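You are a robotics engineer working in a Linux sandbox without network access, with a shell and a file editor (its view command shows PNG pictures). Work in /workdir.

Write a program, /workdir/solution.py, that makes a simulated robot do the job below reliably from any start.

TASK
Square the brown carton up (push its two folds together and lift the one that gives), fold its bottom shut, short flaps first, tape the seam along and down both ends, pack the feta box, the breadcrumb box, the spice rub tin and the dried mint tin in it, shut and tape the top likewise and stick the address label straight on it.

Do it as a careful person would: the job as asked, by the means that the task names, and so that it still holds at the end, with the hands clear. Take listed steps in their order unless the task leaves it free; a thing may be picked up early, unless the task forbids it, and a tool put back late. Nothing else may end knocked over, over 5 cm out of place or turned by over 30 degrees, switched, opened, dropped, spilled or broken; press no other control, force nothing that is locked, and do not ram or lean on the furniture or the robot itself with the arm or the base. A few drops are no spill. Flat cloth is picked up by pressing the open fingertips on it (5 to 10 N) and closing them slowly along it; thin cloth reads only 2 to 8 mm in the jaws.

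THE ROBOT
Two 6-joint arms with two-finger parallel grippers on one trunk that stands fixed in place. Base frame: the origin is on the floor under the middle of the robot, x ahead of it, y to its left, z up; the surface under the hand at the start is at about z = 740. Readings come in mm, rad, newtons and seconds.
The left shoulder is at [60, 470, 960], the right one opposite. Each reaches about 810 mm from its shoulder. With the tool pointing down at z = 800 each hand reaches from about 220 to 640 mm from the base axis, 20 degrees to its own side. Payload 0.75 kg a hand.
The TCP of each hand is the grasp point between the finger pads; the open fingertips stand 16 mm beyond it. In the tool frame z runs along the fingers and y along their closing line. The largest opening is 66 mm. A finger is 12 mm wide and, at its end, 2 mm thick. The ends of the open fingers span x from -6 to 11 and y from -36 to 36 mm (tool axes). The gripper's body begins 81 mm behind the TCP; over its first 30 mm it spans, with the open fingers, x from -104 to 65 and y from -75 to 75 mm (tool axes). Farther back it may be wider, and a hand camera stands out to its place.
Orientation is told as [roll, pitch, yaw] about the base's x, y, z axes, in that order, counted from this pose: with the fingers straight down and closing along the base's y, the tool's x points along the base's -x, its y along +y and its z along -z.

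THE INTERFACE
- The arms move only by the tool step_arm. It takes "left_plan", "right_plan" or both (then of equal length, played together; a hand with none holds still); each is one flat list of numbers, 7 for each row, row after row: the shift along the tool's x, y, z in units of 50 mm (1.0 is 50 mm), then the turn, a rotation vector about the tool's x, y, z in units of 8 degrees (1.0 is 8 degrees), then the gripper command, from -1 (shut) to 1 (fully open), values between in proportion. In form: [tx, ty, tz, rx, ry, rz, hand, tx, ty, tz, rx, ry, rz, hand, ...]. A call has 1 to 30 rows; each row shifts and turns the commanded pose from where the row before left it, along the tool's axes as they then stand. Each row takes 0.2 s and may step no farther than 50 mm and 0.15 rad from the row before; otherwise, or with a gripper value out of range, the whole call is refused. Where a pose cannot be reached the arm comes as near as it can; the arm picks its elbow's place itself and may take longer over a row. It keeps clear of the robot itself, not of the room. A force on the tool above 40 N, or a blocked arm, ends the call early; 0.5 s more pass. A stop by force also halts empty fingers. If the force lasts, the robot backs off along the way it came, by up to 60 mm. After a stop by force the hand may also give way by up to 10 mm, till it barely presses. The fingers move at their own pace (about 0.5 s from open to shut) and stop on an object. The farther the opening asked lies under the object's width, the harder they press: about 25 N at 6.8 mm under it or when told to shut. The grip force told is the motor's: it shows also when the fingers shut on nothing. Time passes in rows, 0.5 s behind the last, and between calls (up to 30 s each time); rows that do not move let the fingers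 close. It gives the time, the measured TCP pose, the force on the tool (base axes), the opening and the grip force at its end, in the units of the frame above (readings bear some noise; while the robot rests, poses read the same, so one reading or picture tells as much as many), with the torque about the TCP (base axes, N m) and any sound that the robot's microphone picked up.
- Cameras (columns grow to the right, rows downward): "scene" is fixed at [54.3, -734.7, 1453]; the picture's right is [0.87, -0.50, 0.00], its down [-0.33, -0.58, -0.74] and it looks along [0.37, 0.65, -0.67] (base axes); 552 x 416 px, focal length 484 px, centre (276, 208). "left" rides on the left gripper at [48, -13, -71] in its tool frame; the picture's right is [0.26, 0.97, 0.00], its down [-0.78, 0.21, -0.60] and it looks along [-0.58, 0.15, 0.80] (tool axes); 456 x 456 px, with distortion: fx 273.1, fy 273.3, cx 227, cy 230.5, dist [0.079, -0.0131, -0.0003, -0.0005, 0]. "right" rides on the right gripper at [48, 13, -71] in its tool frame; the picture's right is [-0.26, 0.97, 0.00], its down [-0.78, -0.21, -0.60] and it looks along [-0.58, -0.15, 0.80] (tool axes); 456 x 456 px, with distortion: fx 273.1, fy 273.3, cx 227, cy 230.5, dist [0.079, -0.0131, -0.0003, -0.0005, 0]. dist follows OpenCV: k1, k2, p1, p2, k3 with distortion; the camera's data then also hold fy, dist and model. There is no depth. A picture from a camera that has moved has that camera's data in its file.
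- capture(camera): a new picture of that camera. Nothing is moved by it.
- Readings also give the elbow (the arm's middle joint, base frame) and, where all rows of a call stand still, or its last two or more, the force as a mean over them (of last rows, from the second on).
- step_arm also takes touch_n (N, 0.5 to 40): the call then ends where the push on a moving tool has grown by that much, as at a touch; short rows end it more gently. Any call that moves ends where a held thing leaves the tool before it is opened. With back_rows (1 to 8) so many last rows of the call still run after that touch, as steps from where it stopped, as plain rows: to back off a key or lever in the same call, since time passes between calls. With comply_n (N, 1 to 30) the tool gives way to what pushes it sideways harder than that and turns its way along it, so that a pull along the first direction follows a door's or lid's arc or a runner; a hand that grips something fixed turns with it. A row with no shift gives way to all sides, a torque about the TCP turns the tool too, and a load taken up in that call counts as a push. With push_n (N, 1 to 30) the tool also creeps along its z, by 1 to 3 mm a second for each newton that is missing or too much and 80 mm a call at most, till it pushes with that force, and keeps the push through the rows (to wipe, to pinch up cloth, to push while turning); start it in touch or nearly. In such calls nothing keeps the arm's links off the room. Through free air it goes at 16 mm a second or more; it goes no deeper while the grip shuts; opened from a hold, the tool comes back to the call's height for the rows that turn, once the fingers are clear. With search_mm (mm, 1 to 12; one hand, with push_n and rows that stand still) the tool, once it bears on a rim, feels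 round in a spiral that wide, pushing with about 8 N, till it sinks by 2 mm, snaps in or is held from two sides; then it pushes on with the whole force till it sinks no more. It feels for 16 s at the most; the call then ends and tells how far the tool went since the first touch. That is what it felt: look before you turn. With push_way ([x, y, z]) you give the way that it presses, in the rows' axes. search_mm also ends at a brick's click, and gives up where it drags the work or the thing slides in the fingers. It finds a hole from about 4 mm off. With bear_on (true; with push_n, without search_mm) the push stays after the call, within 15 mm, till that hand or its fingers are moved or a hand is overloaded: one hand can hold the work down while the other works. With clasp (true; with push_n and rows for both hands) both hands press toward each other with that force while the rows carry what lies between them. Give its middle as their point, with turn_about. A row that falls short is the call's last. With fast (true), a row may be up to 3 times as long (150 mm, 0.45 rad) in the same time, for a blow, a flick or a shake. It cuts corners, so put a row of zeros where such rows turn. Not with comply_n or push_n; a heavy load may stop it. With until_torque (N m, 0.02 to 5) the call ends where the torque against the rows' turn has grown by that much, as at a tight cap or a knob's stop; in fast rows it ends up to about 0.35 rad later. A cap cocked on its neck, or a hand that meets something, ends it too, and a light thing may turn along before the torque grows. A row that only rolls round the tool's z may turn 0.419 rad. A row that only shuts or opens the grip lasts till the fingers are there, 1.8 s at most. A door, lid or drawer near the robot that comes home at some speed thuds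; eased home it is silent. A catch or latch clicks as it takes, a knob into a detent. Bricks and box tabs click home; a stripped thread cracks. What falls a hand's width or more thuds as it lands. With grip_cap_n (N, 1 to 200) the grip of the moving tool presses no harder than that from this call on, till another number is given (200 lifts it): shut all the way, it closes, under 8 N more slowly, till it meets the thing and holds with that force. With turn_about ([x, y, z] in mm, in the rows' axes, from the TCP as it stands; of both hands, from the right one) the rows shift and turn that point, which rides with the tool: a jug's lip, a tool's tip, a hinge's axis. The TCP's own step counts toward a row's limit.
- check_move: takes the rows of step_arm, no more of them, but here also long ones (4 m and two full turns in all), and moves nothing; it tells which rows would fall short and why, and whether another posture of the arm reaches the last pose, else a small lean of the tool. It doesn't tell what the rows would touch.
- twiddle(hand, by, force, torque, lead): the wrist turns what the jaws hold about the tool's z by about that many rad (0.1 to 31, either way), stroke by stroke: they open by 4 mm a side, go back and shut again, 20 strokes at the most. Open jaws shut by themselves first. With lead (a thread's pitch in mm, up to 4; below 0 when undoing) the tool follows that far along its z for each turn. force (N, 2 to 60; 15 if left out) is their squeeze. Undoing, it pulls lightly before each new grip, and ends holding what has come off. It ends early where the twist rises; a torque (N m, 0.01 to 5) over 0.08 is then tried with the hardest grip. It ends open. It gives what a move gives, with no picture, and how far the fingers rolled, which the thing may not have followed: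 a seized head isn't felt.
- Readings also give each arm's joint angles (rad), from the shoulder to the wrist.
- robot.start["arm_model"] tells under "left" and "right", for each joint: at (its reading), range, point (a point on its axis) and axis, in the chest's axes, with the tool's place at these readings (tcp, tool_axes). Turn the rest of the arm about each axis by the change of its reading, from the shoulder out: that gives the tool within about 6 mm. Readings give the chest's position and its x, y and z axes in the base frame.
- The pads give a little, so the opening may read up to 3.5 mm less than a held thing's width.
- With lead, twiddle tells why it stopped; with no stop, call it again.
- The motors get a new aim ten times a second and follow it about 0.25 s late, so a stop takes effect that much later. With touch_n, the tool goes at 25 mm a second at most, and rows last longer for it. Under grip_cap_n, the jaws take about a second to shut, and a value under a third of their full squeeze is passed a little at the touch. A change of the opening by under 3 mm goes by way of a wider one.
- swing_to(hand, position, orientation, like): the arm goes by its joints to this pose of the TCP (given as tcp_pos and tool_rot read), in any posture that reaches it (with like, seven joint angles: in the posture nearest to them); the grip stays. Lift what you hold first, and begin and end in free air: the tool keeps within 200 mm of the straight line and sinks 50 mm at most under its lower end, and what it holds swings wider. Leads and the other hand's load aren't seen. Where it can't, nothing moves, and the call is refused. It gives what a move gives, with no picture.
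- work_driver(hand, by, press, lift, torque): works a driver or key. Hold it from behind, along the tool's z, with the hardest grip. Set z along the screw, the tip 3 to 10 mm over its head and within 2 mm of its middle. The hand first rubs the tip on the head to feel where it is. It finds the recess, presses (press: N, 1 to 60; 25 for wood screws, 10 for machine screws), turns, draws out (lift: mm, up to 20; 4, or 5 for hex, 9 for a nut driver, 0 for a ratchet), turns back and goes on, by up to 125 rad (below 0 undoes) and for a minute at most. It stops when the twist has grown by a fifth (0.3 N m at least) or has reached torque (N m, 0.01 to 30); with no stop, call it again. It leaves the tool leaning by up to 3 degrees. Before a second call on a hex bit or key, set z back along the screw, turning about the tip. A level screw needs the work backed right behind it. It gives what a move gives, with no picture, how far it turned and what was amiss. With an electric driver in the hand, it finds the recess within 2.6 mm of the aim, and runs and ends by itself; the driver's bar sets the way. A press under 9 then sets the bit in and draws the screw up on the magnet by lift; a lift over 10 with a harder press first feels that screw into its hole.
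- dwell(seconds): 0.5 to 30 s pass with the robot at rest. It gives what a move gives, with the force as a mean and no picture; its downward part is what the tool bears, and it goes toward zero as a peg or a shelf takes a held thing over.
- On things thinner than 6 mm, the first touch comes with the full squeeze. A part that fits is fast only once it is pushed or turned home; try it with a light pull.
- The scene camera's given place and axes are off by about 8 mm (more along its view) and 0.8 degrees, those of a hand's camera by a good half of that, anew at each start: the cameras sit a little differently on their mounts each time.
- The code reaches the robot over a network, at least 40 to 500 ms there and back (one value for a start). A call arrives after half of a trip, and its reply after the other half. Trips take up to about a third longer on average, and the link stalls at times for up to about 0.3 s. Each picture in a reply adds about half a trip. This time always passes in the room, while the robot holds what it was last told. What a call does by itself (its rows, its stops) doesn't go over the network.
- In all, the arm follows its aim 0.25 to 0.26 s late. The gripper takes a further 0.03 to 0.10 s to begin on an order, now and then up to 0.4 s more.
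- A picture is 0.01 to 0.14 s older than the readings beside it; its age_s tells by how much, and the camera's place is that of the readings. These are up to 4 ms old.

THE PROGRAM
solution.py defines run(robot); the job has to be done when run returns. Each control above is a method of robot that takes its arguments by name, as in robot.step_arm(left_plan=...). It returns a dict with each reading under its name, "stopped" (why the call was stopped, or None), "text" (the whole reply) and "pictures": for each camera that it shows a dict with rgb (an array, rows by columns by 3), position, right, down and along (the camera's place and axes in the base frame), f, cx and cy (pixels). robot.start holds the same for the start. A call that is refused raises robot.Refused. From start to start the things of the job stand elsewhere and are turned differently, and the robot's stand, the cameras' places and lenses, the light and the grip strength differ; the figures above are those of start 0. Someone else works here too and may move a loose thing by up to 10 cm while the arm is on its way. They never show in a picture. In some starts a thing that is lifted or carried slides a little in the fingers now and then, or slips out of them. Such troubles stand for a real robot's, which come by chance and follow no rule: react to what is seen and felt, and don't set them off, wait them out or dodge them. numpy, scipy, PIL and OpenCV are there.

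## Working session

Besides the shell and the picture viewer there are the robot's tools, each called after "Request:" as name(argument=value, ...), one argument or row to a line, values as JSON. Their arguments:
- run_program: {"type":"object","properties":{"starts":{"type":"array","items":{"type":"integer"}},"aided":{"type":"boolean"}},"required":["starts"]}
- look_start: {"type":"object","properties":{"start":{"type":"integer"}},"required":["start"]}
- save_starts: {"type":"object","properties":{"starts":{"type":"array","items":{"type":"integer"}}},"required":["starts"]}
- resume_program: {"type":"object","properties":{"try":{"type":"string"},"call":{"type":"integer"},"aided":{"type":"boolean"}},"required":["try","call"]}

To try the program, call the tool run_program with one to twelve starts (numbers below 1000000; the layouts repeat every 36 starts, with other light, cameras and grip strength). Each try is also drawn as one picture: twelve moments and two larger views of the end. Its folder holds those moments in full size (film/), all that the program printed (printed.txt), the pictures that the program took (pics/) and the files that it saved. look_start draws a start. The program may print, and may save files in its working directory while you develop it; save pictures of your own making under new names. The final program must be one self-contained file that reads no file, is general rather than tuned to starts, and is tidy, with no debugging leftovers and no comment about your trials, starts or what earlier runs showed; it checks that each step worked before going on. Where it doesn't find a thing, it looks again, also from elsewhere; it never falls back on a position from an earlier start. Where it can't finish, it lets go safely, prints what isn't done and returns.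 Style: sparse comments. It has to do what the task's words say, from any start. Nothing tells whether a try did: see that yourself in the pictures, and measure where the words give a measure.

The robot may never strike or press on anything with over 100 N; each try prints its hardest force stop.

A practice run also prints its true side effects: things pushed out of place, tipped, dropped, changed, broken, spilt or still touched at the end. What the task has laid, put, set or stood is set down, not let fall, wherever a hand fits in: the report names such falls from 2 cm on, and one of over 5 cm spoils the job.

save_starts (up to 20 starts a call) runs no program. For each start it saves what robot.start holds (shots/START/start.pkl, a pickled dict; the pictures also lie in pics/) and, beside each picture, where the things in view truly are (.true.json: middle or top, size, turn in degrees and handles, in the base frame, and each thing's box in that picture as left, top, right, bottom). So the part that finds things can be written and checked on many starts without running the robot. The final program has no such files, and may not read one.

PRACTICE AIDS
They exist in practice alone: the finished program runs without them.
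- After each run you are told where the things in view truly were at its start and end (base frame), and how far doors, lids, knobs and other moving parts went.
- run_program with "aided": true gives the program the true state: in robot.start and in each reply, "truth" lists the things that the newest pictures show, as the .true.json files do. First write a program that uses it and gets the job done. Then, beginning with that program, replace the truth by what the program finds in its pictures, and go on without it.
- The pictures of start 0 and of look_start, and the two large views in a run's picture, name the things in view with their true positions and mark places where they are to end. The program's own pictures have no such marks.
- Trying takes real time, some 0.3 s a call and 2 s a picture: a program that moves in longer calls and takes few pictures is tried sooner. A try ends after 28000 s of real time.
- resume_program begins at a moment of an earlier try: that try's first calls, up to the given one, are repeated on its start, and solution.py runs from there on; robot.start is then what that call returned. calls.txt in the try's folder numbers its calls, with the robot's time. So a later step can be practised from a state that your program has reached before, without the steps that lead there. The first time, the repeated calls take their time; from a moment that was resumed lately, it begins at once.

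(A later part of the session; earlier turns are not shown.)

Request:
run_program(
  starts=[72,73,76,77,80,81,84,85,89,92],
  aided=true,
)

```text
start 72: the program ran to its end; ended at 1198 s after 556 calls; force stops 0; side effects: none; picture: runs/068_start72/film.png
truly, at the start (base frame, mm): brown carton middle [440.0, -204.0, 742.0], turned -118.0 degrees; feta box middle [331.0, 144.0, 766.0], turned 2.0 degrees; brown carton inside top [401.0, -182.0, 823.0], turned -118.0 degrees; breadcrumb box middle [335.0, 49.0, 768.0], turned 2.0 degrees; spice rub tin middle [441.0, 148.0, 767.0], turned -88.0 degrees; dried mint tin middle [445.0, 52.0, 769.0], turned -88.0 degrees; address label middle [571.0, 67.0, 815.0], turned -104.0 degrees; brown carton left bottom flap middle [380.0, -131.0, 748.0], turned to 0.0 degrees (shut 90.0, open 0.0); goods board middle [381.0, 98.0, 744.0], turned -88.0 degrees; brown carton front bottom flap middle [360.0, -160.0, 742.0], turned to 0.0 degrees (shut 90.0, open 0.0); brown carton left wall middle [457.0, -173.0, 748.0], turned to 2.0 degrees (shut 90.0, open 0.0); brown carton back bottom flap middle [284.0, -301.0, 751.0], turned to 0.0 degrees (shut 90.0, open 0.0); brown carton back wall middle [364.0, -344.0, 751.0], turned to 178.0 degrees (shut 90.0, open 0.0); brown carton right bottom flap middle [270.0, -334.0, 745.0], turned to -0.0 degrees (shut 90.0, open 0.0); brown carton left top flap middle [534.0, -214.0, 748.0], turned to 0.0 degrees (shut 90.0, open 0.0); brown carton right wall middle [347.0, -375.0, 745.0], turned to 2.0 degrees (shut 90.0, open 0.0)
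truly, at the end (base frame, mm): brown carton middle [467.0, -169.0, 792.0], turned -53.0 degrees; address label middle [374.0, -242.0, 845.0], turned -143.0 degrees; brown carton right top flap middle [447.0, -281.0, 839.0], turned to 90.0 degrees (shut 90.0, open 0.0); brown carton back top flap middle [370.0, -245.0, 843.0], turned to 90.3 degrees (shut 90.0, open 0.0); brown carton front top flap middle [434.0, -194.0, 843.0], turned to 90.2 degrees (shut 90.0, open 0.0); brown carton back wall middle [337.0, -270.0, 792.0], turned to 91.3 degrees (shut 90.0, open 0.0); brown carton right wall middle [472.0, -313.0, 792.0], turned to 88.7 degrees (shut 90.0, open 0.0); brown carton left top flap middle [357.0, -158.0, 839.0], turned to 90.0 degrees (shut 90.0, open 0.0); red tape gun middle [464.0, -580.0, 769.0], turned -25.0 degrees; brown carton left wall middle [333.0, -126.0, 792.0], turned to 88.7 degrees (shut 90.0, open 0.0)
truly, parts that move: brown carton left bottom flap turns from 90 (shut) to 0 (open) degrees: 0 at the start, 0 to 143.8 on the way, 89.8 at the end; brown carton front bottom flap turns from 90 (shut) to 0 (open) degrees: 0 at the start, 0 to 90.4 on the way, 90 at the end; brown carton left wall turns from 90 (shut) to 0 (open) degrees: 2 at the start, 2 to 135.1 on the way, 88.7 at the end; brown carton back bottom flap turns from 90 (shut) to 0 (open) degrees: 0 at the start, 0 to 90.4 on the way, 90 at the end; brown carton back wall turns from 90 (shut) to 0 (open) degrees: 178 at the start, 45 to 178 on the way, 91.3 at the end; brown carton right bottom flap turns from 90 (shut) to 0 (open) degrees: -0 at the start, -0 to 144.1 on the way, 89.8 at the end; brown carton left top flap turns from 90 (shut) to 0 (open) degrees: 0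 at the start, 0 to 144.2 on the way, 90 at the end; brown carton right wall turns from 90 (shut) to 0 (open) degrees: 2 at the start, 2 to 135.1 on the way, 88.7 at the end
D9@553/1190s

start 73: the program ran to its end; ended at 2091 s after 976 calls; force stops 0; side effects: none; picture: runs/068_start73/film.png
truly, at the start (base frame, mm): brown carton middle [403.0, -144.0, 742.0], turned -74.0 degrees; feta box middle [328.0, 136.0, 766.0], turned 81.0 degrees; brown carton inside top [360.0, -156.0, 823.0], turned -74.0 degrees; breadcrumb box middle [422.0, 120.0, 768.0], turned 81.0 degrees; spice rub tin middle [346.0, 244.0, 767.0], turned -9.0 degrees; dried mint tin middle [440.0, 229.0, 769.0], turned -9.0 degrees; address label middle [597.0, 118.0, 815.0], turned -73.0 degrees; brown carton left bottom flap middle [309.0, -134.0, 748.0], turned to 0.0 degrees (shut 90.0, open 0.0); goods board middle [383.0, 175.0, 744.0], turned -9.0 degrees; brown carton left wall middle [393.0, -110.0, 748.0], turned to 2.0 degrees (shut 90.0, open 0.0); brown carton front bottom flap middle [315.0, -169.0, 742.0], turned to 0.0 degrees (shut 90.0, open 0.0); brown carton left top flap middle [477.0, -86.0, 748.0], turned to 0.0 degrees (shut 90.0, open 0.0); brown carton front top flap middle [491.0, -118.0, 742.0], turned to 0.0 degrees (shut 90.0, open 0.0); brown carton back bottom flap middle [360.0, -323.0, 751.0], turned to 0.0 degrees (shut 90.0, open 0.0); brown carton back wall middle [447.0, -297.0, 751.0], turned to 178.0 degrees (shut 90.0, open 0.0); brown carton right bottom flap middle [373.0, -355.0, 745.0], turned to -0.0 degrees (shut 90.0, open 0.0)
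truly, at the end (base frame, mm): brown carton middle [461.0, -164.0, 792.0], turned -52.0 degrees; address label middle [370.0, -236.0, 845.0], turned -141.0 degrees; brown carton right top flap middle [443.0, -274.0, 839.0], turned to 90.0 degrees (shut 90.0, open 0.0); brown carton back top flap middle [364.0, -240.0, 843.0], turned to 90.2 degrees (shut 90.0, open 0.0); brown carton front top flap middle [429.0, -189.0, 843.0], turned to 90.2 degrees (shut 90.0, open 0.0); brown carton back wall middle [332.0, -265.0, 792.0], turned to 90.3 degrees (shut 90.0, open 0.0); brown carton right wall middle [468.0, -306.0, 792.0], turned to 89.7 degrees (shut 90.0, open 0.0); brown carton left top flap middle [350.0, -154.0, 839.0], turned to 90.0 degrees (shut 90.0, open 0.0); red tape gun middle [419.0, -512.0, 769.0], turned 15.0 degrees; brown carton left wall middle [324.0, -122.0, 792.0], turned to 89.7 degrees (shut 90.0, open 0.0); goods board middle [383.0, 175.0, 744.0], turned -9.0 degrees
truly, parts that move: brown carton left bottom flap turns from 90 (shut) to 0 (open) degrees: 0 at the start, 0 to 144.1 on the way, 89.8 at the end; brown carton left wall turns from 90 (shut) to 0 (open) degrees: 2 at the start, 2 to 135.1 on the way, 89.7 at the end; brown carton front bottom flap turns from 90 (shut) to 0 (open) degrees: 0 at the start, 0 to 90.3 on the way, 90 at the end; brown carton left top flap turns from 90 (shut) to 0 (open) degrees: 0 at the start, 0 to 143.8 on the way, 90 at the end; brown carton front top flap turns from 90 (shut) to 0 (open) degrees: 0 at the start, -92.7 to 90.3 on the way, 90.2 at the end; brown carton back bottom flap turns from 90 (shut) to 0 (open) degrees: 0 at the start, 0 to 90.3 on the way, 90 at the end; brown carton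 back wall turns from 90 (shut) to 0 (open) degrees: 178 at the start, 45 to 178 on the way, 90.3 at the end; brown carton right bottom flap turns from 90 (shut) to 0 (open) degrees: -0 at the start, -0 to 138.9 on the way, 89.8 at the end
D9@973/2081s

start 76: the program ran to its end; ended at 1204 s after 580 calls; force stops 0; side effects: none; picture: runs/068_start76/film.png
truly, at the start (base frame, mm): brown carton middle [433.0, -84.0, 742.0], turned -85.0 degrees; feta box middle [333.0, 263.0, 766.0], turned -11.0 degrees; brown carton inside top [388.0, -89.0, 823.0], turned -85.0 degrees; breadcrumb box middle [316.0, 168.0, 768.0], turned -11.0 degrees; spice rub tin middle [441.0, 242.0, 767.0], turned -101.0 degrees; dried mint tin middle [424.0, 148.0, 769.0], turned -101.0 degrees; address label middle [593.0, 173.0, 815.0], turned -107.0 degrees; brown carton front bottom flap middle [342.0, -93.0, 742.0], turned to 0.0 degrees (shut 90.0, open 0.0); brown carton left bottom flap middle [342.0, -58.0, 748.0], turned to 0.0 degrees (shut 90.0, open 0.0); brown carton back bottom flap middle [357.0, -252.0, 751.0], turned to 0.0 degrees (shut 90.0, open 0.0); goods board middle [372.0, 207.0, 744.0], turned -101.0 degrees; brown carton left wall middle [429.0, -49.0, 748.0], turned to 2.0 degrees (shut 90.0, open 0.0); brown carton back wall middle [448.0, -244.0, 751.0], turned to 178.0 degrees (shut 90.0, open 0.0); brown carton left top flap middle [516.0, -41.0, 748.0], turned to 0.0 degrees (shut 90.0, open 0.0); brown carton front top flap middle [524.0, -76.0, 742.0], turned to 0.0 degrees (shut 90.0, open 0.0); brown carton back top flap middle [539.0, -235.0, 751.0], turned to 0.0 degrees (shut 90.0, open 0.0)
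truly, at the end (base frame, mm): brown carton middle [453.0, -154.0, 792.0], turned -54.0 degrees; address label middle [357.0, -225.0, 845.0], turned -143.0 degrees; brown carton right top flap middle [433.0, -266.0, 839.0], turned to 90.0 degrees (shut 90.0, open 0.0); brown carton back top flap middle [356.0, -230.0, 843.0], turned to 90.3 degrees (shut 90.0, open 0.0); brown carton right wall middle [457.0, -298.0, 792.0], turned to 88.7 degrees (shut 90.0, open 0.0); brown carton front top flap middle [420.0, -178.0, 843.0], turned to 90.2 degrees (shut 90.0, open 0.0); brown carton back wall middle [323.0, -254.0, 792.0], turned to 91.3 degrees (shut 90.0, open 0.0); brown carton left top flap middle [344.0, -142.0, 839.0], turned to 90.0 degrees (shut 90.0, open 0.0); red tape gun middle [473.0, -505.0, 769.0], turned 18.0 degrees; goods board middle [372.0, 207.0, 744.0], turned -101.0 degrees; brown carton left wall middle [319.0, -110.0, 792.0], turned to 88.7 degrees (shut 90.0, open 0.0)
truly, parts that move: brown carton front bottom flap turns from 90 (shut) to 0 (open) degrees: 0 at the start, 0 to 90.3 on the way, 90 at the end; brown carton left bottom flap turns from 90 (shut) to 0 (open) degrees: 0 at the start, 0 to 144.2 on the way, 89.8 at the end; brown carton back bottom flap turns from 90 (shut) to 0 (open) degrees: 0 at the start, 0 to 90.3 on the way, 90 at the end; brown carton left wall turns from 90 (shut) to 0 (open) degrees: 2 at the start, 2 to 135 on the way, 88.7 at the end; brown carton back wall turns from 90 (shut) to 0 (open) degrees: 178 at the start, 45 to 178 on the way, 91.3 at the end; brown carton left top flap turns from 90 (shut) to 0 (open) degrees: 0 at the start, 0 to 144 on the way, 90 at the end; brown carton front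 top flap turns from 90 (shut) to 0 (open) degrees: 0 at the start, -98.1 to 90.3 on the way, 90.2 at the end; brown carton back top flap turns from 90 (shut) to 0 (open) degrees: 0 at the start, -89.1 to 90.3 on the way, 90.3 at the end
Trouble: the breadcrumb box has been moved
D9@577/1196s

start 77: the program ran to its end; ended at 1259 s after 561 calls; force stops 0; side effects: none; picture: runs/068_start77/film.png
truly, at the start (base frame, mm): brown carton middle [465.0, -120.0, 742.0], turned -101.0 degrees; feta box middle [337.0, 256.0, 766.0], turned 3.0 degrees; brown carton inside top [421.0, -112.0, 823.0], turned -101.0 degrees; breadcrumb box middle [342.0, 160.0, 768.0], turned 3.0 degrees; spice rub tin middle [447.0, 261.0, 767.0], turned -87.0 degrees; dried mint tin middle [452.0, 165.0, 769.0], turned -87.0 degrees; address label middle [580.0, 163.0, 815.0], turned -69.0 degrees; goods board middle [388.0, 210.0, 744.0], turned -87.0 degrees; brown carton front bottom flap middle [375.0, -102.0, 742.0], turned to 0.0 degrees (shut 90.0, open 0.0); brown carton left bottom flap middle [386.0, -69.0, 748.0], turned to 0.0 degrees (shut 90.0, open 0.0); brown carton back bottom flap middle [344.0, -259.0, 751.0], turned to 0.0 degrees (shut 90.0, open 0.0); brown carton left wall middle [472.0, -86.0, 748.0], turned to 2.0 degrees (shut 90.0, open 0.0); brown carton back wall middle [434.0, -277.0, 751.0], turned to 178.0 degrees (shut 90.0, open 0.0); label feeder middle [604.0, 173.0, 777.0], turned -69.0 degrees; brown carton left top flap middle [557.0, -103.0, 748.0], turned to 0.0 degrees (shut 90.0, open 0.0); brown carton front top flap middle [554.0, -138.0, 742.0], turned to 0.0 degrees (shut 90.0, open 0.0)
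truly, at the end (base frame, mm): brown carton middle [456.0, -186.0, 792.0], turned -51.0 degrees; address label middle [365.0, -262.0, 845.0], turned -141.0 degrees; brown carton back top flap middle [362.0, -265.0, 843.0], turned to 90.3 degrees (shut 90.0, open 0.0); brown carton right top flap middle [440.0, -298.0, 839.0], turned to 90.0 degrees (shut 90.0, open 0.0); brown carton front top flap middle [424.0, -211.0, 843.0], turned to 90.2 degrees (shut 90.0, open 0.0); brown carton back wall middle [331.0, -291.0, 792.0], turned to 91.4 degrees (shut 90.0, open 0.0); brown carton right wall middle [466.0, -329.0, 792.0], turned to 88.6 degrees (shut 90.0, open 0.0); brown carton left top flap middle [346.0, -178.0, 839.0], turned to 90.0 degrees (shut 90.0, open 0.0); red tape gun middle [440.0, -487.0, 769.0], turned -22.0 degrees; brown carton left wall middle [320.0, -147.0, 792.0], turned to 88.6 degrees (shut 90.0, open 0.0); goods board middle [388.0, 210.0, 744.0], turned -87.0 degrees
truly, parts that move: brown carton front bottom flap turns from 90 (shut) to 0 (open) degrees: 0 at the start, 0 to 90.3 on the way, 90 at the end; brown carton left bottom flap turns from 90 (shut) to 0 (open) degrees: 0 at the start, 0 to 144.3 on the way, 89.8 at the end; brown carton back bottom flap turns from 90 (shut) to 0 (open) degrees: 0 at the start, 0 to 90.3 on the way, 90 at the end; brown carton left wall turns from 90 (shut) to 0 (open) degrees: 2 at the start, 2 to 135 on the way, 88.6 at the end; brown carton back wall turns from 90 (shut) to 0 (open) degrees: 178 at the start, 45 to 178 on the way, 91.4 at the end; brown carton left top flap turns from 90 (shut) to 0 (open) degrees: 0 at the start, 0 to 143.8 on the way, 90 at the end; brown carton front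 top flap turns from 90 (shut) to 0 (open) degrees: 0 at the start, -96.7 to 90.3 on the way, 90.2 at the end; brown carton back top flap turns from 90 (shut) to 0 (open) degrees: 0 at the start, -89.4 to 90.3 on the way, 90.3 at the end
D9@558/1250s

start 80: the program ran to its end; ended at 1321 s after 541 calls; force stops 0; side effects: none; picture: runs/068_start80/film.png
truly, at the start (base frame, mm): brown carton middle [498.0, -216.0, 742.0], turned -104.0 degrees; feta box middle [431.0, 212.0, 766.0], turned -94.0 degrees; brown carton inside top [454.0, -205.0, 823.0], turned -104.0 degrees; breadcrumb box middle [335.0, 218.0, 768.0], turned -94.0 degrees; spice rub tin middle [424.0, 102.0, 767.0], turned 176.0 degrees; dried mint tin middle [328.0, 108.0, 769.0], turned 176.0 degrees; address label middle [570.0, 53.0, 815.0], turned -60.0 degrees; brown carton back bottom flap middle [371.0, -349.0, 751.0], turned to 0.0 degrees (shut 90.0, open 0.0); brown carton back wall middle [460.0, -371.0, 751.0], turned to 178.0 degrees (shut 90.0, open 0.0); brown carton front bottom flap middle [409.0, -194.0, 742.0], turned to 0.0 degrees (shut 90.0, open 0.0); brown carton left bottom flap middle [421.0, -161.0, 748.0], turned to 0.0 degrees (shut 90.0, open 0.0); brown carton left wall middle [506.0, -182.0, 748.0], turned to 2.0 degrees (shut 90.0, open 0.0); brown carton back top flap middle [549.0, -393.0, 751.0], turned to 0.0 degrees (shut 90.0, open 0.0); brown carton front top flap middle [587.0, -237.0, 742.0], turned to 0.0 degrees (shut 90.0, open 0.0); brown carton left top flap middle [591.0, -202.0, 748.0], turned to 0.0 degrees (shut 90.0, open 0.0); goods board middle [380.0, 167.0, 744.0], turned 176.0 degrees
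truly, at the end (base frame, mm): brown carton middle [460.0, -168.0, 792.0], turned -53.0 degrees; address label middle [426.0, -198.0, 845.0], turned -144.0 degrees; brown carton right top flap middle [440.0, -280.0, 839.0], turned to 90.0 degrees (shut 90.0, open 0.0); brown carton back top flap middle [364.0, -244.0, 843.0], turned to 90.0 degrees (shut 90.0, open 0.0); brown carton front top flap middle [428.0, -192.0, 843.0], turned to 90.3 degrees (shut 90.0, open 0.0); brown carton right wall middle [465.0, -312.0, 792.0], turned to 88.6 degrees (shut 90.0, open 0.0); brown carton back wall middle [331.0, -268.0, 792.0], turned to 91.4 degrees (shut 90.0, open 0.0); brown carton left top flap middle [351.0, -156.0, 839.0], turned to 90.0 degrees (shut 90.0, open 0.0); red tape gun middle [458.0, -558.0, 769.0], turned -9.0 degrees; brown carton left wall middle [326.0, -124.0, 792.0], turned to 88.6 degrees (shut 90.0, open 0.0); goods board middle [380.0, 167.0, 744.0], turned 176.0 degrees
truly, parts that move: brown carton back bottom flap turns from 90 (shut) to 0 (open) degrees: 0 at the start, 0 to 90.3 on the way, 90 at the end; brown carton back wall turns from 90 (shut) to 0 (open) degrees: 178 at the start, 45 to 178 on the way, 91.4 at the end; brown carton front bottom flap turns from 90 (shut) to 0 (open) degrees: 0 at the start, -0.1 to 90.4 on the way, 90 at the end; brown carton left bottom flap turns from 90 (shut) to 0 (open) degrees: 0 at the start, 0 to 144 on the way, 89.8 at the end; brown carton left wall turns from 90 (shut) to 0 (open) degrees: 2 at the start, 2 to 135 on the way, 88.6 at the end; brown carton back top flap turns from 90 (shut) to 0 (open) degrees: 0 at the start, -89.6 to 90.3 on the way, 90 at the end; brown carton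 front top flap turns from 90 (shut) to 0 (open) degrees: 0 at the start, -97.1 to 90.3 on the way, 90.3 at the end; brown carton left top flap turns from 90 (shut) to 0 (open) degrees: 0 at the start, 0 to 143.9 on the way, 90 at the end
D9@538/1311s

start 81: the program ran to its end; ended at 1184 s after 544 calls; force stops 0; side effects: none; picture: runs/068_start81/film.png
truly, at the start (base frame, mm): brown carton middle [410.0, -210.0, 742.0], turned -76.0 degrees; feta box middle [325.0, 101.0, 766.0], turned 12.0 degrees; brown carton inside top [366.0, -221.0, 823.0], turned -76.0 degrees; breadcrumb box middle [345.0, 7.0, 768.0], turned 12.0 degrees; spice rub tin middle [433.0, 124.0, 767.0], turned -78.0 degrees; dried mint tin middle [453.0, 30.0, 769.0], turned -78.0 degrees; address label middle [587.0, 13.0, 815.0], turned -97.0 degrees; brown carton left bottom flap middle [316.0, -198.0, 748.0], turned to 0.0 degrees (shut 90.0, open 0.0); brown carton front bottom flap middle [321.0, -233.0, 742.0], turned to 0.0 degrees (shut 90.0, open 0.0); goods board middle [382.0, 64.0, 744.0], turned -78.0 degrees; brown carton left wall middle [401.0, -176.0, 748.0], turned to 2.0 degrees (shut 90.0, open 0.0); brown carton back bottom flap middle [361.0, -388.0, 751.0], turned to 0.0 degrees (shut 90.0, open 0.0); brown carton back wall middle [449.0, -365.0, 751.0], turned to 178.0 degrees (shut 90.0, open 0.0); brown carton left top flap middle [486.0, -154.0, 748.0], turned to 0.0 degrees (shut 90.0, open 0.0); brown carton front top flap middle [498.0, -188.0, 742.0], turned to 0.0 degrees (shut 90.0, open 0.0); brown carton right bottom flap middle [373.0, -421.0, 745.0], turned to -0.0 degrees (shut 90.0, open 0.0)
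truly, at the end (base frame, mm): brown carton middle [448.0, -166.0, 792.0], turned -53.0 degrees; address label middle [357.0, -242.0, 845.0], turned -141.0 degrees; brown carton right top flap middle [430.0, -278.0, 839.0], turned to 90.0 degrees (shut 90.0, open 0.0); brown carton back top flap middle [353.0, -244.0, 843.0], turned to 90.3 degrees (shut 90.0, open 0.0); brown carton front top flap middle [416.0, -191.0, 843.0], turned to 90.2 degrees (shut 90.0, open 0.0); brown carton right wall middle [455.0, -310.0, 792.0], turned to 88.6 degrees (shut 90.0, open 0.0); brown carton back wall middle [320.0, -268.0, 792.0], turned to 91.4 degrees (shut 90.0, open 0.0); brown carton left top flap middle [339.0, -156.0, 839.0], turned to 90.0 degrees (shut 90.0, open 0.0); brown carton left wall middle [313.0, -124.0, 792.0], turned to 88.6 degrees (shut 90.0, open 0.0); red tape gun middle [485.0, -603.0, 769.0], turned 8.0 degrees
truly, parts that move: brown carton left bottom flap turns from 90 (shut) to 0 (open) degrees: 0 at the start, 0 to 143.8 on the way, 89.8 at the end; brown carton front bottom flap turns from 90 (shut) to 0 (open) degrees: 0 at the start, 0 to 90.4 on the way, 90 at the end; brown carton left wall turns from 90 (shut) to 0 (open) degrees: 2 at the start, 2 to 135.1 on the way, 88.6 at the end; brown carton back bottom flap turns from 90 (shut) to 0 (open) degrees: 0 at the start, 0 to 90.4 on the way, 90 at the end; brown carton back wall turns from 90 (shut) to 0 (open) degrees: 178 at the start, 45 to 178 on the way, 91.4 at the end; brown carton left top flap turns from 90 (shut) to 0 (open) degrees: 0 at the start, 0 to 143.8 on the way, 90 at the end; brown carton front top flap turns from 90 (shut) to 0 (open) degrees: 0 at the start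, -96.2 to 90.3 on the way, 90.2 at the end; brown carton right bottom flap turns from 90 (shut) to 0 (open) degrees: -0 at the start, -0 to 144.2 on the way, 89.8 at the end
184 EDGE 22.7
461 SOUND ['start_tape'] rip, snap, rip
462 SOUND ['start_tape'] snap, rip
D9@541/1176s

start 84: the program ran to its end; ended at 1197 s after 584 calls; force stops 0; side effects: none; picture: runs/068_start84/film.png
truly, at the start (base frame, mm): feta box middle [392.0, 209.0, 766.0], turned 177.0 degrees; brown carton inside top [432.0, -106.0, 823.0], turned -119.0 degrees; breadcrumb box middle [397.0, 304.0, 768.0], turned 177.0 degrees; spice rub tin middle [283.0, 214.0, 767.0], turned 87.0 degrees; dried mint tin middle [288.0, 310.0, 769.0], turned 87.0 degrees; address label middle [579.0, 149.0, 815.0], turned -108.0 degrees; brown carton back bottom flap middle [314.0, -224.0, 751.0], turned to 0.0 degrees (shut 90.0, open 0.0); goods board middle [347.0, 259.0, 744.0], turned 87.0 degrees; brown carton front bottom flap middle [390.0, -83.0, 742.0], turned to 0.0 degrees (shut 90.0, open 0.0); brown carton left bottom flap middle [411.0, -54.0, 748.0], turned to 0.0 degrees (shut 90.0, open 0.0); brown carton right bottom flap middle [301.0, -257.0, 745.0], turned to -0.0 degrees (shut 90.0, open 0.0); brown carton back wall middle [394.0, -268.0, 751.0], turned to 178.0 degrees (shut 90.0, open 0.0); brown carton left wall middle [488.0, -96.0, 748.0], turned to 2.0 degrees (shut 90.0, open 0.0); brown carton right wall middle [377.0, -299.0, 745.0], turned to 2.0 degrees (shut 90.0, open 0.0); label feeder middle [604.0, 141.0, 777.0], turned -108.0 degrees; brown carton back top flap middle [475.0, -311.0, 751.0], turned to 0.0 degrees (shut 90.0, open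 0.0)
truly, at the end (base frame, mm): brown carton middle [449.0, -168.0, 792.0], turned -54.0 degrees; address label middle [354.0, -236.0, 845.0], turned -145.0 degrees; brown carton right top flap middle [428.0, -279.0, 839.0], turned to 89.9 degrees (shut 90.0, open 0.0); brown carton back top flap middle [351.0, -243.0, 843.0], turned to 90.1 degrees (shut 90.0, open 0.0); brown carton front top flap middle [416.0, -192.0, 843.0], turned to 90.2 degrees (shut 90.0, open 0.0); brown carton right wall middle [452.0, -312.0, 792.0], turned to 88.7 degrees (shut 90.0, open 0.0); brown carton back wall middle [318.0, -266.0, 792.0], turned to 91.3 degrees (shut 90.0, open 0.0); brown carton left top flap middle [340.0, -155.0, 839.0], turned to 89.9 degrees (shut 90.0, open 0.0); red tape gun middle [475.0, -485.0, 769.0], turned -24.0 degrees; goods board middle [347.0, 259.0, 744.0], turned 87.0 degrees; brown carton left wall middle [315.0, -122.0, 792.0], turned to 88.7 degrees (shut 90.0, open 0.0)
truly, parts that move: brown carton back bottom flap turns from 90 (shut) to 0 (open) degrees: 0 at the start, 0 to 90.3 on the way, 90 at the end; brown carton front bottom flap turns from 90 (shut) to 0 (open) degrees: 0 at the start, 0 to 90.3 on the way, 90 at the end; brown carton left bottom flap turns from 90 (shut) to 0 (open) degrees: 0 at the start, 0 to 143.8 on the way, 89.8 at the end; brown carton right bottom flap turns from 90 (shut) to 0 (open) degrees: -0 at the start, -0 to 144.2 on the way, 89.8 at the end; brown carton back wall turns from 90 (shut) to 0 (open) degrees: 178 at the start, 45 to 178 on the way, 91.3 at the end; brown carton left wall turns from 90 (shut) to 0 (open) degrees: 2 at the start, 2 to 135 on the way, 88.7 at the end; brown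 carton right wall turns from 90 (shut) to 0 (open) degrees: 2 at the start, 2 to 135 on the way, 88.7 at the end; brown carton back top flap turns from 90 (shut) to 0 (open) degrees: 0 at the start, -85.1 to 90.3 on the way, 90.1 at the end
D9@581/1189s

start 85: the program ran to its end; ended at 632 s after 310 calls; force stops 0; side effects: kit feta was dropped, not set down; feta box was let fall 68 cm into its place; picture: runs/068_start85/film.png
truly, at the start (base frame, mm): brown carton middle [477.0, -154.0, 742.0], turned -74.0 degrees; feta box middle [385.0, 123.0, 766.0], turned 95.0 degrees; brown carton inside top [434.0, -166.0, 823.0], turned -74.0 degrees; breadcrumb box middle [481.0, 131.0, 768.0], turned 95.0 degrees; spice rub tin middle [376.0, 233.0, 767.0], turned 5.0 degrees; dried mint tin middle [472.0, 240.0, 769.0], turned 5.0 degrees; address label middle [637.0, 98.0, 815.0], turned -91.0 degrees; brown carton left bottom flap middle [383.0, -144.0, 748.0], turned to 0.0 degrees (shut 90.0, open 0.0); brown carton front bottom flap middle [389.0, -179.0, 742.0], turned to 0.0 degrees (shut 90.0, open 0.0); brown carton left wall middle [467.0, -120.0, 748.0], turned to 2.0 degrees (shut 90.0, open 0.0); goods board middle [429.0, 175.0, 744.0], turned 5.0 degrees; brown carton back bottom flap middle [434.0, -333.0, 751.0], turned to 0.0 degrees (shut 90.0, open 0.0); brown carton left top flap middle [551.0, -96.0, 748.0], turned to 0.0 degrees (shut 90.0, open 0.0); brown carton back wall middle [522.0, -307.0, 751.0], turned to 178.0 degrees (shut 90.0, open 0.0); brown carton front top flap middle [565.0, -128.0, 742.0], turned to 0.0 degrees (shut 90.0, open 0.0); brown carton back top flap middle [609.0, -282.0,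 751.0], turned to 0.0 degrees (shut 90.0, open 0.0)
truly, at the end (base frame, mm): brown carton middle [452.0, -167.0, 792.0], turned -52.0 degrees; brown carton inside top [387.0, -217.0, 748.0], turned -52.0 degrees; breadcrumb box middle [481.0, 131.0, 768.0], turned 95.0 degrees; spice rub tin middle [376.0, 233.0, 767.0], turned 5.0 degrees; dried mint tin middle [472.0, 240.0, 769.0], turned 5.0 degrees; address label middle [637.0, 98.0, 815.0], turned -91.0 degrees; brown carton right top flap middle [460.0, -310.0, 880.0], turned to -0.0 degrees (shut 90.0, open 0.0); brown carton back top flap middle [298.0, -289.0, 868.0], turned to -52.1 degrees (shut 90.0, open 0.0); brown carton right wall middle [459.0, -310.0, 792.0], turned to 89.4 degrees (shut 90.0, open 0.0); brown carton back wall middle [324.0, -269.0, 792.0], turned to 90.6 degrees (shut 90.0, open 0.0); brown carton left top flap middle [316.0, -126.0, 880.0], turned to -0.0 degrees (shut 90.0, open 0.0); brown carton front top flap middle [478.0, -147.0, 866.0], turned to -54.9 degrees (shut 90.0, open 0.0); brown carton right bottom flap middle [434.0, -278.0, 746.0], turned to 89.9 degrees (shut 90.0, open 0.0); brown carton back bottom flap middle [356.0, -244.0, 742.0], turned to 90.1 degrees (shut 90.0, open 0.0); brown carton left wall middle [316.0, -126.0, 792.0], turned to 89.4 degrees (shut 90.0, open 0.0); brown carton front bottom flap middle [420.0, -192.0, 742.0], turned to 90.2 degrees (shut 90.0, open 0.0)
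truly, parts that move: brown carton left bottom flap turns from 90 (shut) to 0 (open) degrees: 0 at the start, 0 to 143.9 on the way, 89.9 at the end; brown carton front bottom flap turns from 90 (shut) to 0 (open) degrees: 0 at the start, 0 to 90.3 on the way, 90.2 at the end; brown carton left wall turns from 90 (shut) to 0 (open) degrees: 2 at the start, 2 to 135 on the way, 89.4 at the end; brown carton back bottom flap turns from 90 (shut) to 0 (open) degrees: 0 at the start, 0 to 90.3 on the way, 90.1 at the end; brown carton left top flap turns from 90 (shut) to 0 (open) degrees: 0 at the start, 0 to 0 on the way, -0 at the end; brown carton back wall turns from 90 (shut) to 0 (open) degrees: 178 at the start, 45 to 178 on the way, 90.6 at the end; brown carton front top flap turns from 90 (shut) to 0 (open) degrees: 0 at the start, -95 to 1.2 on the way, -54.9 at the end; brown carton back top flap turns from 90 (shut) to 0 (open) degrees: 0 at the start, -90.2 to 1 on the way, -52.1 at the end
270 SOUND ['set_down'] thud
Trouble: the feta box is not in sight
307 FAILED the feta box is not in sight ['fill', 'pack_all', 'pack', 'locate']

start 89: the program ran to its end; ended at 845 s after 346 calls; force stops 0; side effects: kit feta was dropped, not set down; feta box was let fall 68 cm into its place; picture: runs/068_start89/film.png
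truly, at the start (base frame, mm): feta box middle [459.0, 255.0, 766.0], turned -78.0 degrees; brown carton inside top [449.0, -134.0, 823.0], turned -111.0 degrees; breadcrumb box middle [366.0, 234.0, 768.0], turned -78.0 degrees; spice rub tin middle [483.0, 148.0, 767.0], turned -168.0 degrees; dried mint tin middle [390.0, 127.0, 769.0], turned -168.0 degrees; address label middle [642.0, 87.0, 815.0], turned -85.0 degrees; brown carton front bottom flap middle [405.0, -117.0, 742.0], turned to 0.0 degrees (shut 90.0, open 0.0); brown carton left bottom flap middle [422.0, -86.0, 748.0], turned to 0.0 degrees (shut 90.0, open 0.0); brown carton left wall middle [503.0, -118.0, 748.0], turned to 2.0 degrees (shut 90.0, open 0.0); brown carton back bottom flap middle [347.0, -266.0, 751.0], turned to 0.0 degrees (shut 90.0, open 0.0); brown carton back wall middle [432.0, -300.0, 751.0], turned to 178.0 degrees (shut 90.0, open 0.0); brown carton left top flap middle [585.0, -150.0, 748.0], turned to 0.0 degrees (shut 90.0, open 0.0); brown carton front top flap middle [575.0, -184.0, 742.0], turned to 0.0 degrees (shut 90.0, open 0.0); brown carton back top flap middle [517.0, -333.0, 751.0], turned to 0.0 degrees (shut 90.0, open 0.0); goods board middle [423.0, 198.0, 744.0], turned -168.0 degrees; label feeder middle [668.0, 89.0, 777.0], turned -85.0 degrees
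truly, at the end (base frame, mm): brown carton middle [450.0, -170.0, 792.0], turned -54.0 degrees; brown carton inside top [384.0, -218.0, 748.0], turned -54.0 degrees; breadcrumb box middle [366.0, 234.0, 768.0], turned -78.0 degrees; spice rub tin middle [483.0, 148.0, 767.0], turned -168.0 degrees; dried mint tin middle [390.0, 127.0, 769.0], turned -168.0 degrees; address label middle [642.0, 87.0, 815.0], turned -85.0 degrees; brown carton right top flap middle [452.0, -313.0, 880.0], turned to 1.4 degrees (shut 90.0, open 0.0); brown carton back top flap middle [294.0, -287.0, 869.0], turned to -50.7 degrees (shut 90.0, open 0.0); brown carton right wall middle [453.0, -314.0, 792.0], turned to 88.8 degrees (shut 90.0, open 0.0); brown carton back wall middle [319.0, -269.0, 792.0], turned to 91.2 degrees (shut 90.0, open 0.0); brown carton left top flap middle [316.0, -126.0, 880.0], turned to 1.3 degrees (shut 90.0, open 0.0); brown carton front top flap middle [477.0, -150.0, 865.0], turned to -56.9 degrees (shut 90.0, open 0.0); brown carton right bottom flap middle [429.0, -282.0, 745.0], turned to 89.8 degrees (shut 90.0, open 0.0); brown carton back bottom flap middle [352.0, -245.0, 742.0], turned to 90.0 degrees (shut 90.0, open 0.0); brown carton left wall middle [316.0, -125.0, 792.0], turned to 88.8 degrees (shut 90.0, open 0.0); goods board middle [423.0, 198.0, 744.0], turned -168.0 degrees
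truly, parts that move: brown carton front bottom flap turns from 90 (shut) to 0 (open) degrees: 0 at the start, 0 to 90.3 on the way, 90.1 at the end; brown carton left bottom flap turns from 90 (shut) to 0 (open) degrees: 0 at the start, 0 to 145.1 on the way, 89.8 at the end; brown carton left wall turns from 90 (shut) to 0 (open) degrees: 2 at the start, 2 to 135 on the way, 88.8 at the end; brown carton back bottom flap turns from 90 (shut) to 0 (open) degrees: 0 at the start, 0 to 90.4 on the way, 90 at the end; brown carton back wall turns from 90 (shut) to 0 (open) degrees: 178 at the start, 45 to 178 on the way, 91.2 at the end; brown carton left top flap turns from 90 (shut) to 0 (open) degrees: 0 at the start, 0 to 7.8 on the way, 1.3 at the end; brown carton front top flap turns from 90 (shut) to 0 (open) degrees: 0 at the start, -97.6 to 0.8 on the way, -56.9 at the end; brown carton back top flap turns from 90 (shut) to 0 (open) degrees: 0 at the start, -87.6 to 1.7 on the way, -50.7 at the end
306 SOUND ['set_down'] thud, thud
Trouble: the feta box is not in sight
343 FAILED the feta box is not in sight ['fill', 'pack_all', 'pack', 'locate']

start 92: the program ran to its end; ended at 1185 s after 568 calls; force stops 0; side effects: none; picture: runs/068_start92/film.png
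truly, at the start (base frame, mm): brown carton middle [462.0, -103.0, 742.0], turned -93.0 degrees; feta box middle [426.0, 320.0, 766.0], turned -87.0 degrees; brown carton inside top [418.0, -101.0, 823.0], turned -93.0 degrees; breadcrumb box middle [331.0, 314.0, 768.0], turned -87.0 degrees; spice rub tin middle [433.0, 210.0, 767.0], turned -177.0 degrees; dried mint tin middle [337.0, 204.0, 769.0], turned -177.0 degrees; address label middle [588.0, 90.0, 815.0], turned -88.0 degrees; brown carton left bottom flap middle [376.0, -64.0, 748.0], turned to 0.0 degrees (shut 90.0, open 0.0); brown carton front bottom flap middle [371.0, -99.0, 742.0], turned to 0.0 degrees (shut 90.0, open 0.0); brown carton left wall middle [464.0, -68.0, 748.0], turned to 2.0 degrees (shut 90.0, open 0.0); brown carton back bottom flap middle [364.0, -259.0, 751.0], turned to 0.0 degrees (shut 90.0, open 0.0); goods board middle [381.0, 269.0, 744.0], turned -177.0 degrees; brown carton back wall middle [455.0, -263.0, 751.0], turned to 178.0 degrees (shut 90.0, open 0.0); brown carton right bottom flap middle [366.0, -294.0, 745.0], turned to -0.0 degrees (shut 90.0, open 0.0); brown carton left top flap middle [551.0, -72.0, 748.0], turned to 0.0 degrees (shut 90.0, open 0.0); brown carton front top flap middle [553.0, -107.0, 742.0], turned to 0.0 degrees (shut 90.0, open 0.0)
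truly, at the end (base frame, mm): brown carton middle [453.0, -173.0, 792.0], turned -53.0 degrees; address label middle [358.0, -247.0, 845.0], turned -141.0 degrees; brown carton right top flap middle [435.0, -284.0, 839.0], turned to 90.0 degrees (shut 90.0, open 0.0); brown carton back top flap middle [356.0, -249.0, 843.0], turned to 90.3 degrees (shut 90.0, open 0.0); brown carton front top flap middle [421.0, -198.0, 843.0], turned to 90.2 degrees (shut 90.0, open 0.0); brown carton back wall middle [324.0, -274.0, 792.0], turned to 90.4 degrees (shut 90.0, open 0.0); brown carton right wall middle [460.0, -316.0, 792.0], turned to 89.6 degrees (shut 90.0, open 0.0); brown carton left top flap middle [343.0, -163.0, 839.0], turned to 90.0 degrees (shut 90.0, open 0.0); red tape gun middle [421.0, -509.0, 769.0], turned -24.0 degrees; goods board middle [381.0, 269.0, 744.0], turned -177.0 degrees; brown carton left wall middle [318.0, -131.0, 792.0], turned to 89.6 degrees (shut 90.0, open 0.0)
truly, parts that move: brown carton left bottom flap turns from 90 (shut) to 0 (open) degrees: 0 at the start, 0 to 143.9 on the way, 89.8 at the end; brown carton front bottom flap turns from 90 (shut) to 0 (open) degrees: 0 at the start, 0 to 90.4 on the way, 90 at the end; brown carton left wall turns from 90 (shut) to 0 (open) degrees: 2 at the start, 2 to 135 on the way, 89.6 at the end; brown carton back bottom flap turns from 90 (shut) to 0 (open) degrees: 0 at the start, 0 to 90.4 on the way, 90 at the end; brown carton back wall turns from 90 (shut) to 0 (open) degrees: 178 at the start, 45 to 178 on the way, 90.4 at the end; brown carton right bottom flap turns from 90 (shut) to 0 (open) degrees: -0 at the start, -0 to 141 on the way, 89.8 at the end; brown carton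 left top flap turns from 90 (shut) to 0 (open) degrees: 0 at the start, 0 to 143.5 on the way, 90 at the end; brown carton front top flap turns from 90 (shut) to 0 (open) degrees: 0 at the start, -92.1 to 90.3 on the way, 90.2 at the end
464 STOP ['aim_gun']
Trouble: stopped in row 10 (right hand): the held thing left the tool; the commanded pose is now the measured one
D9@565/1177s
```

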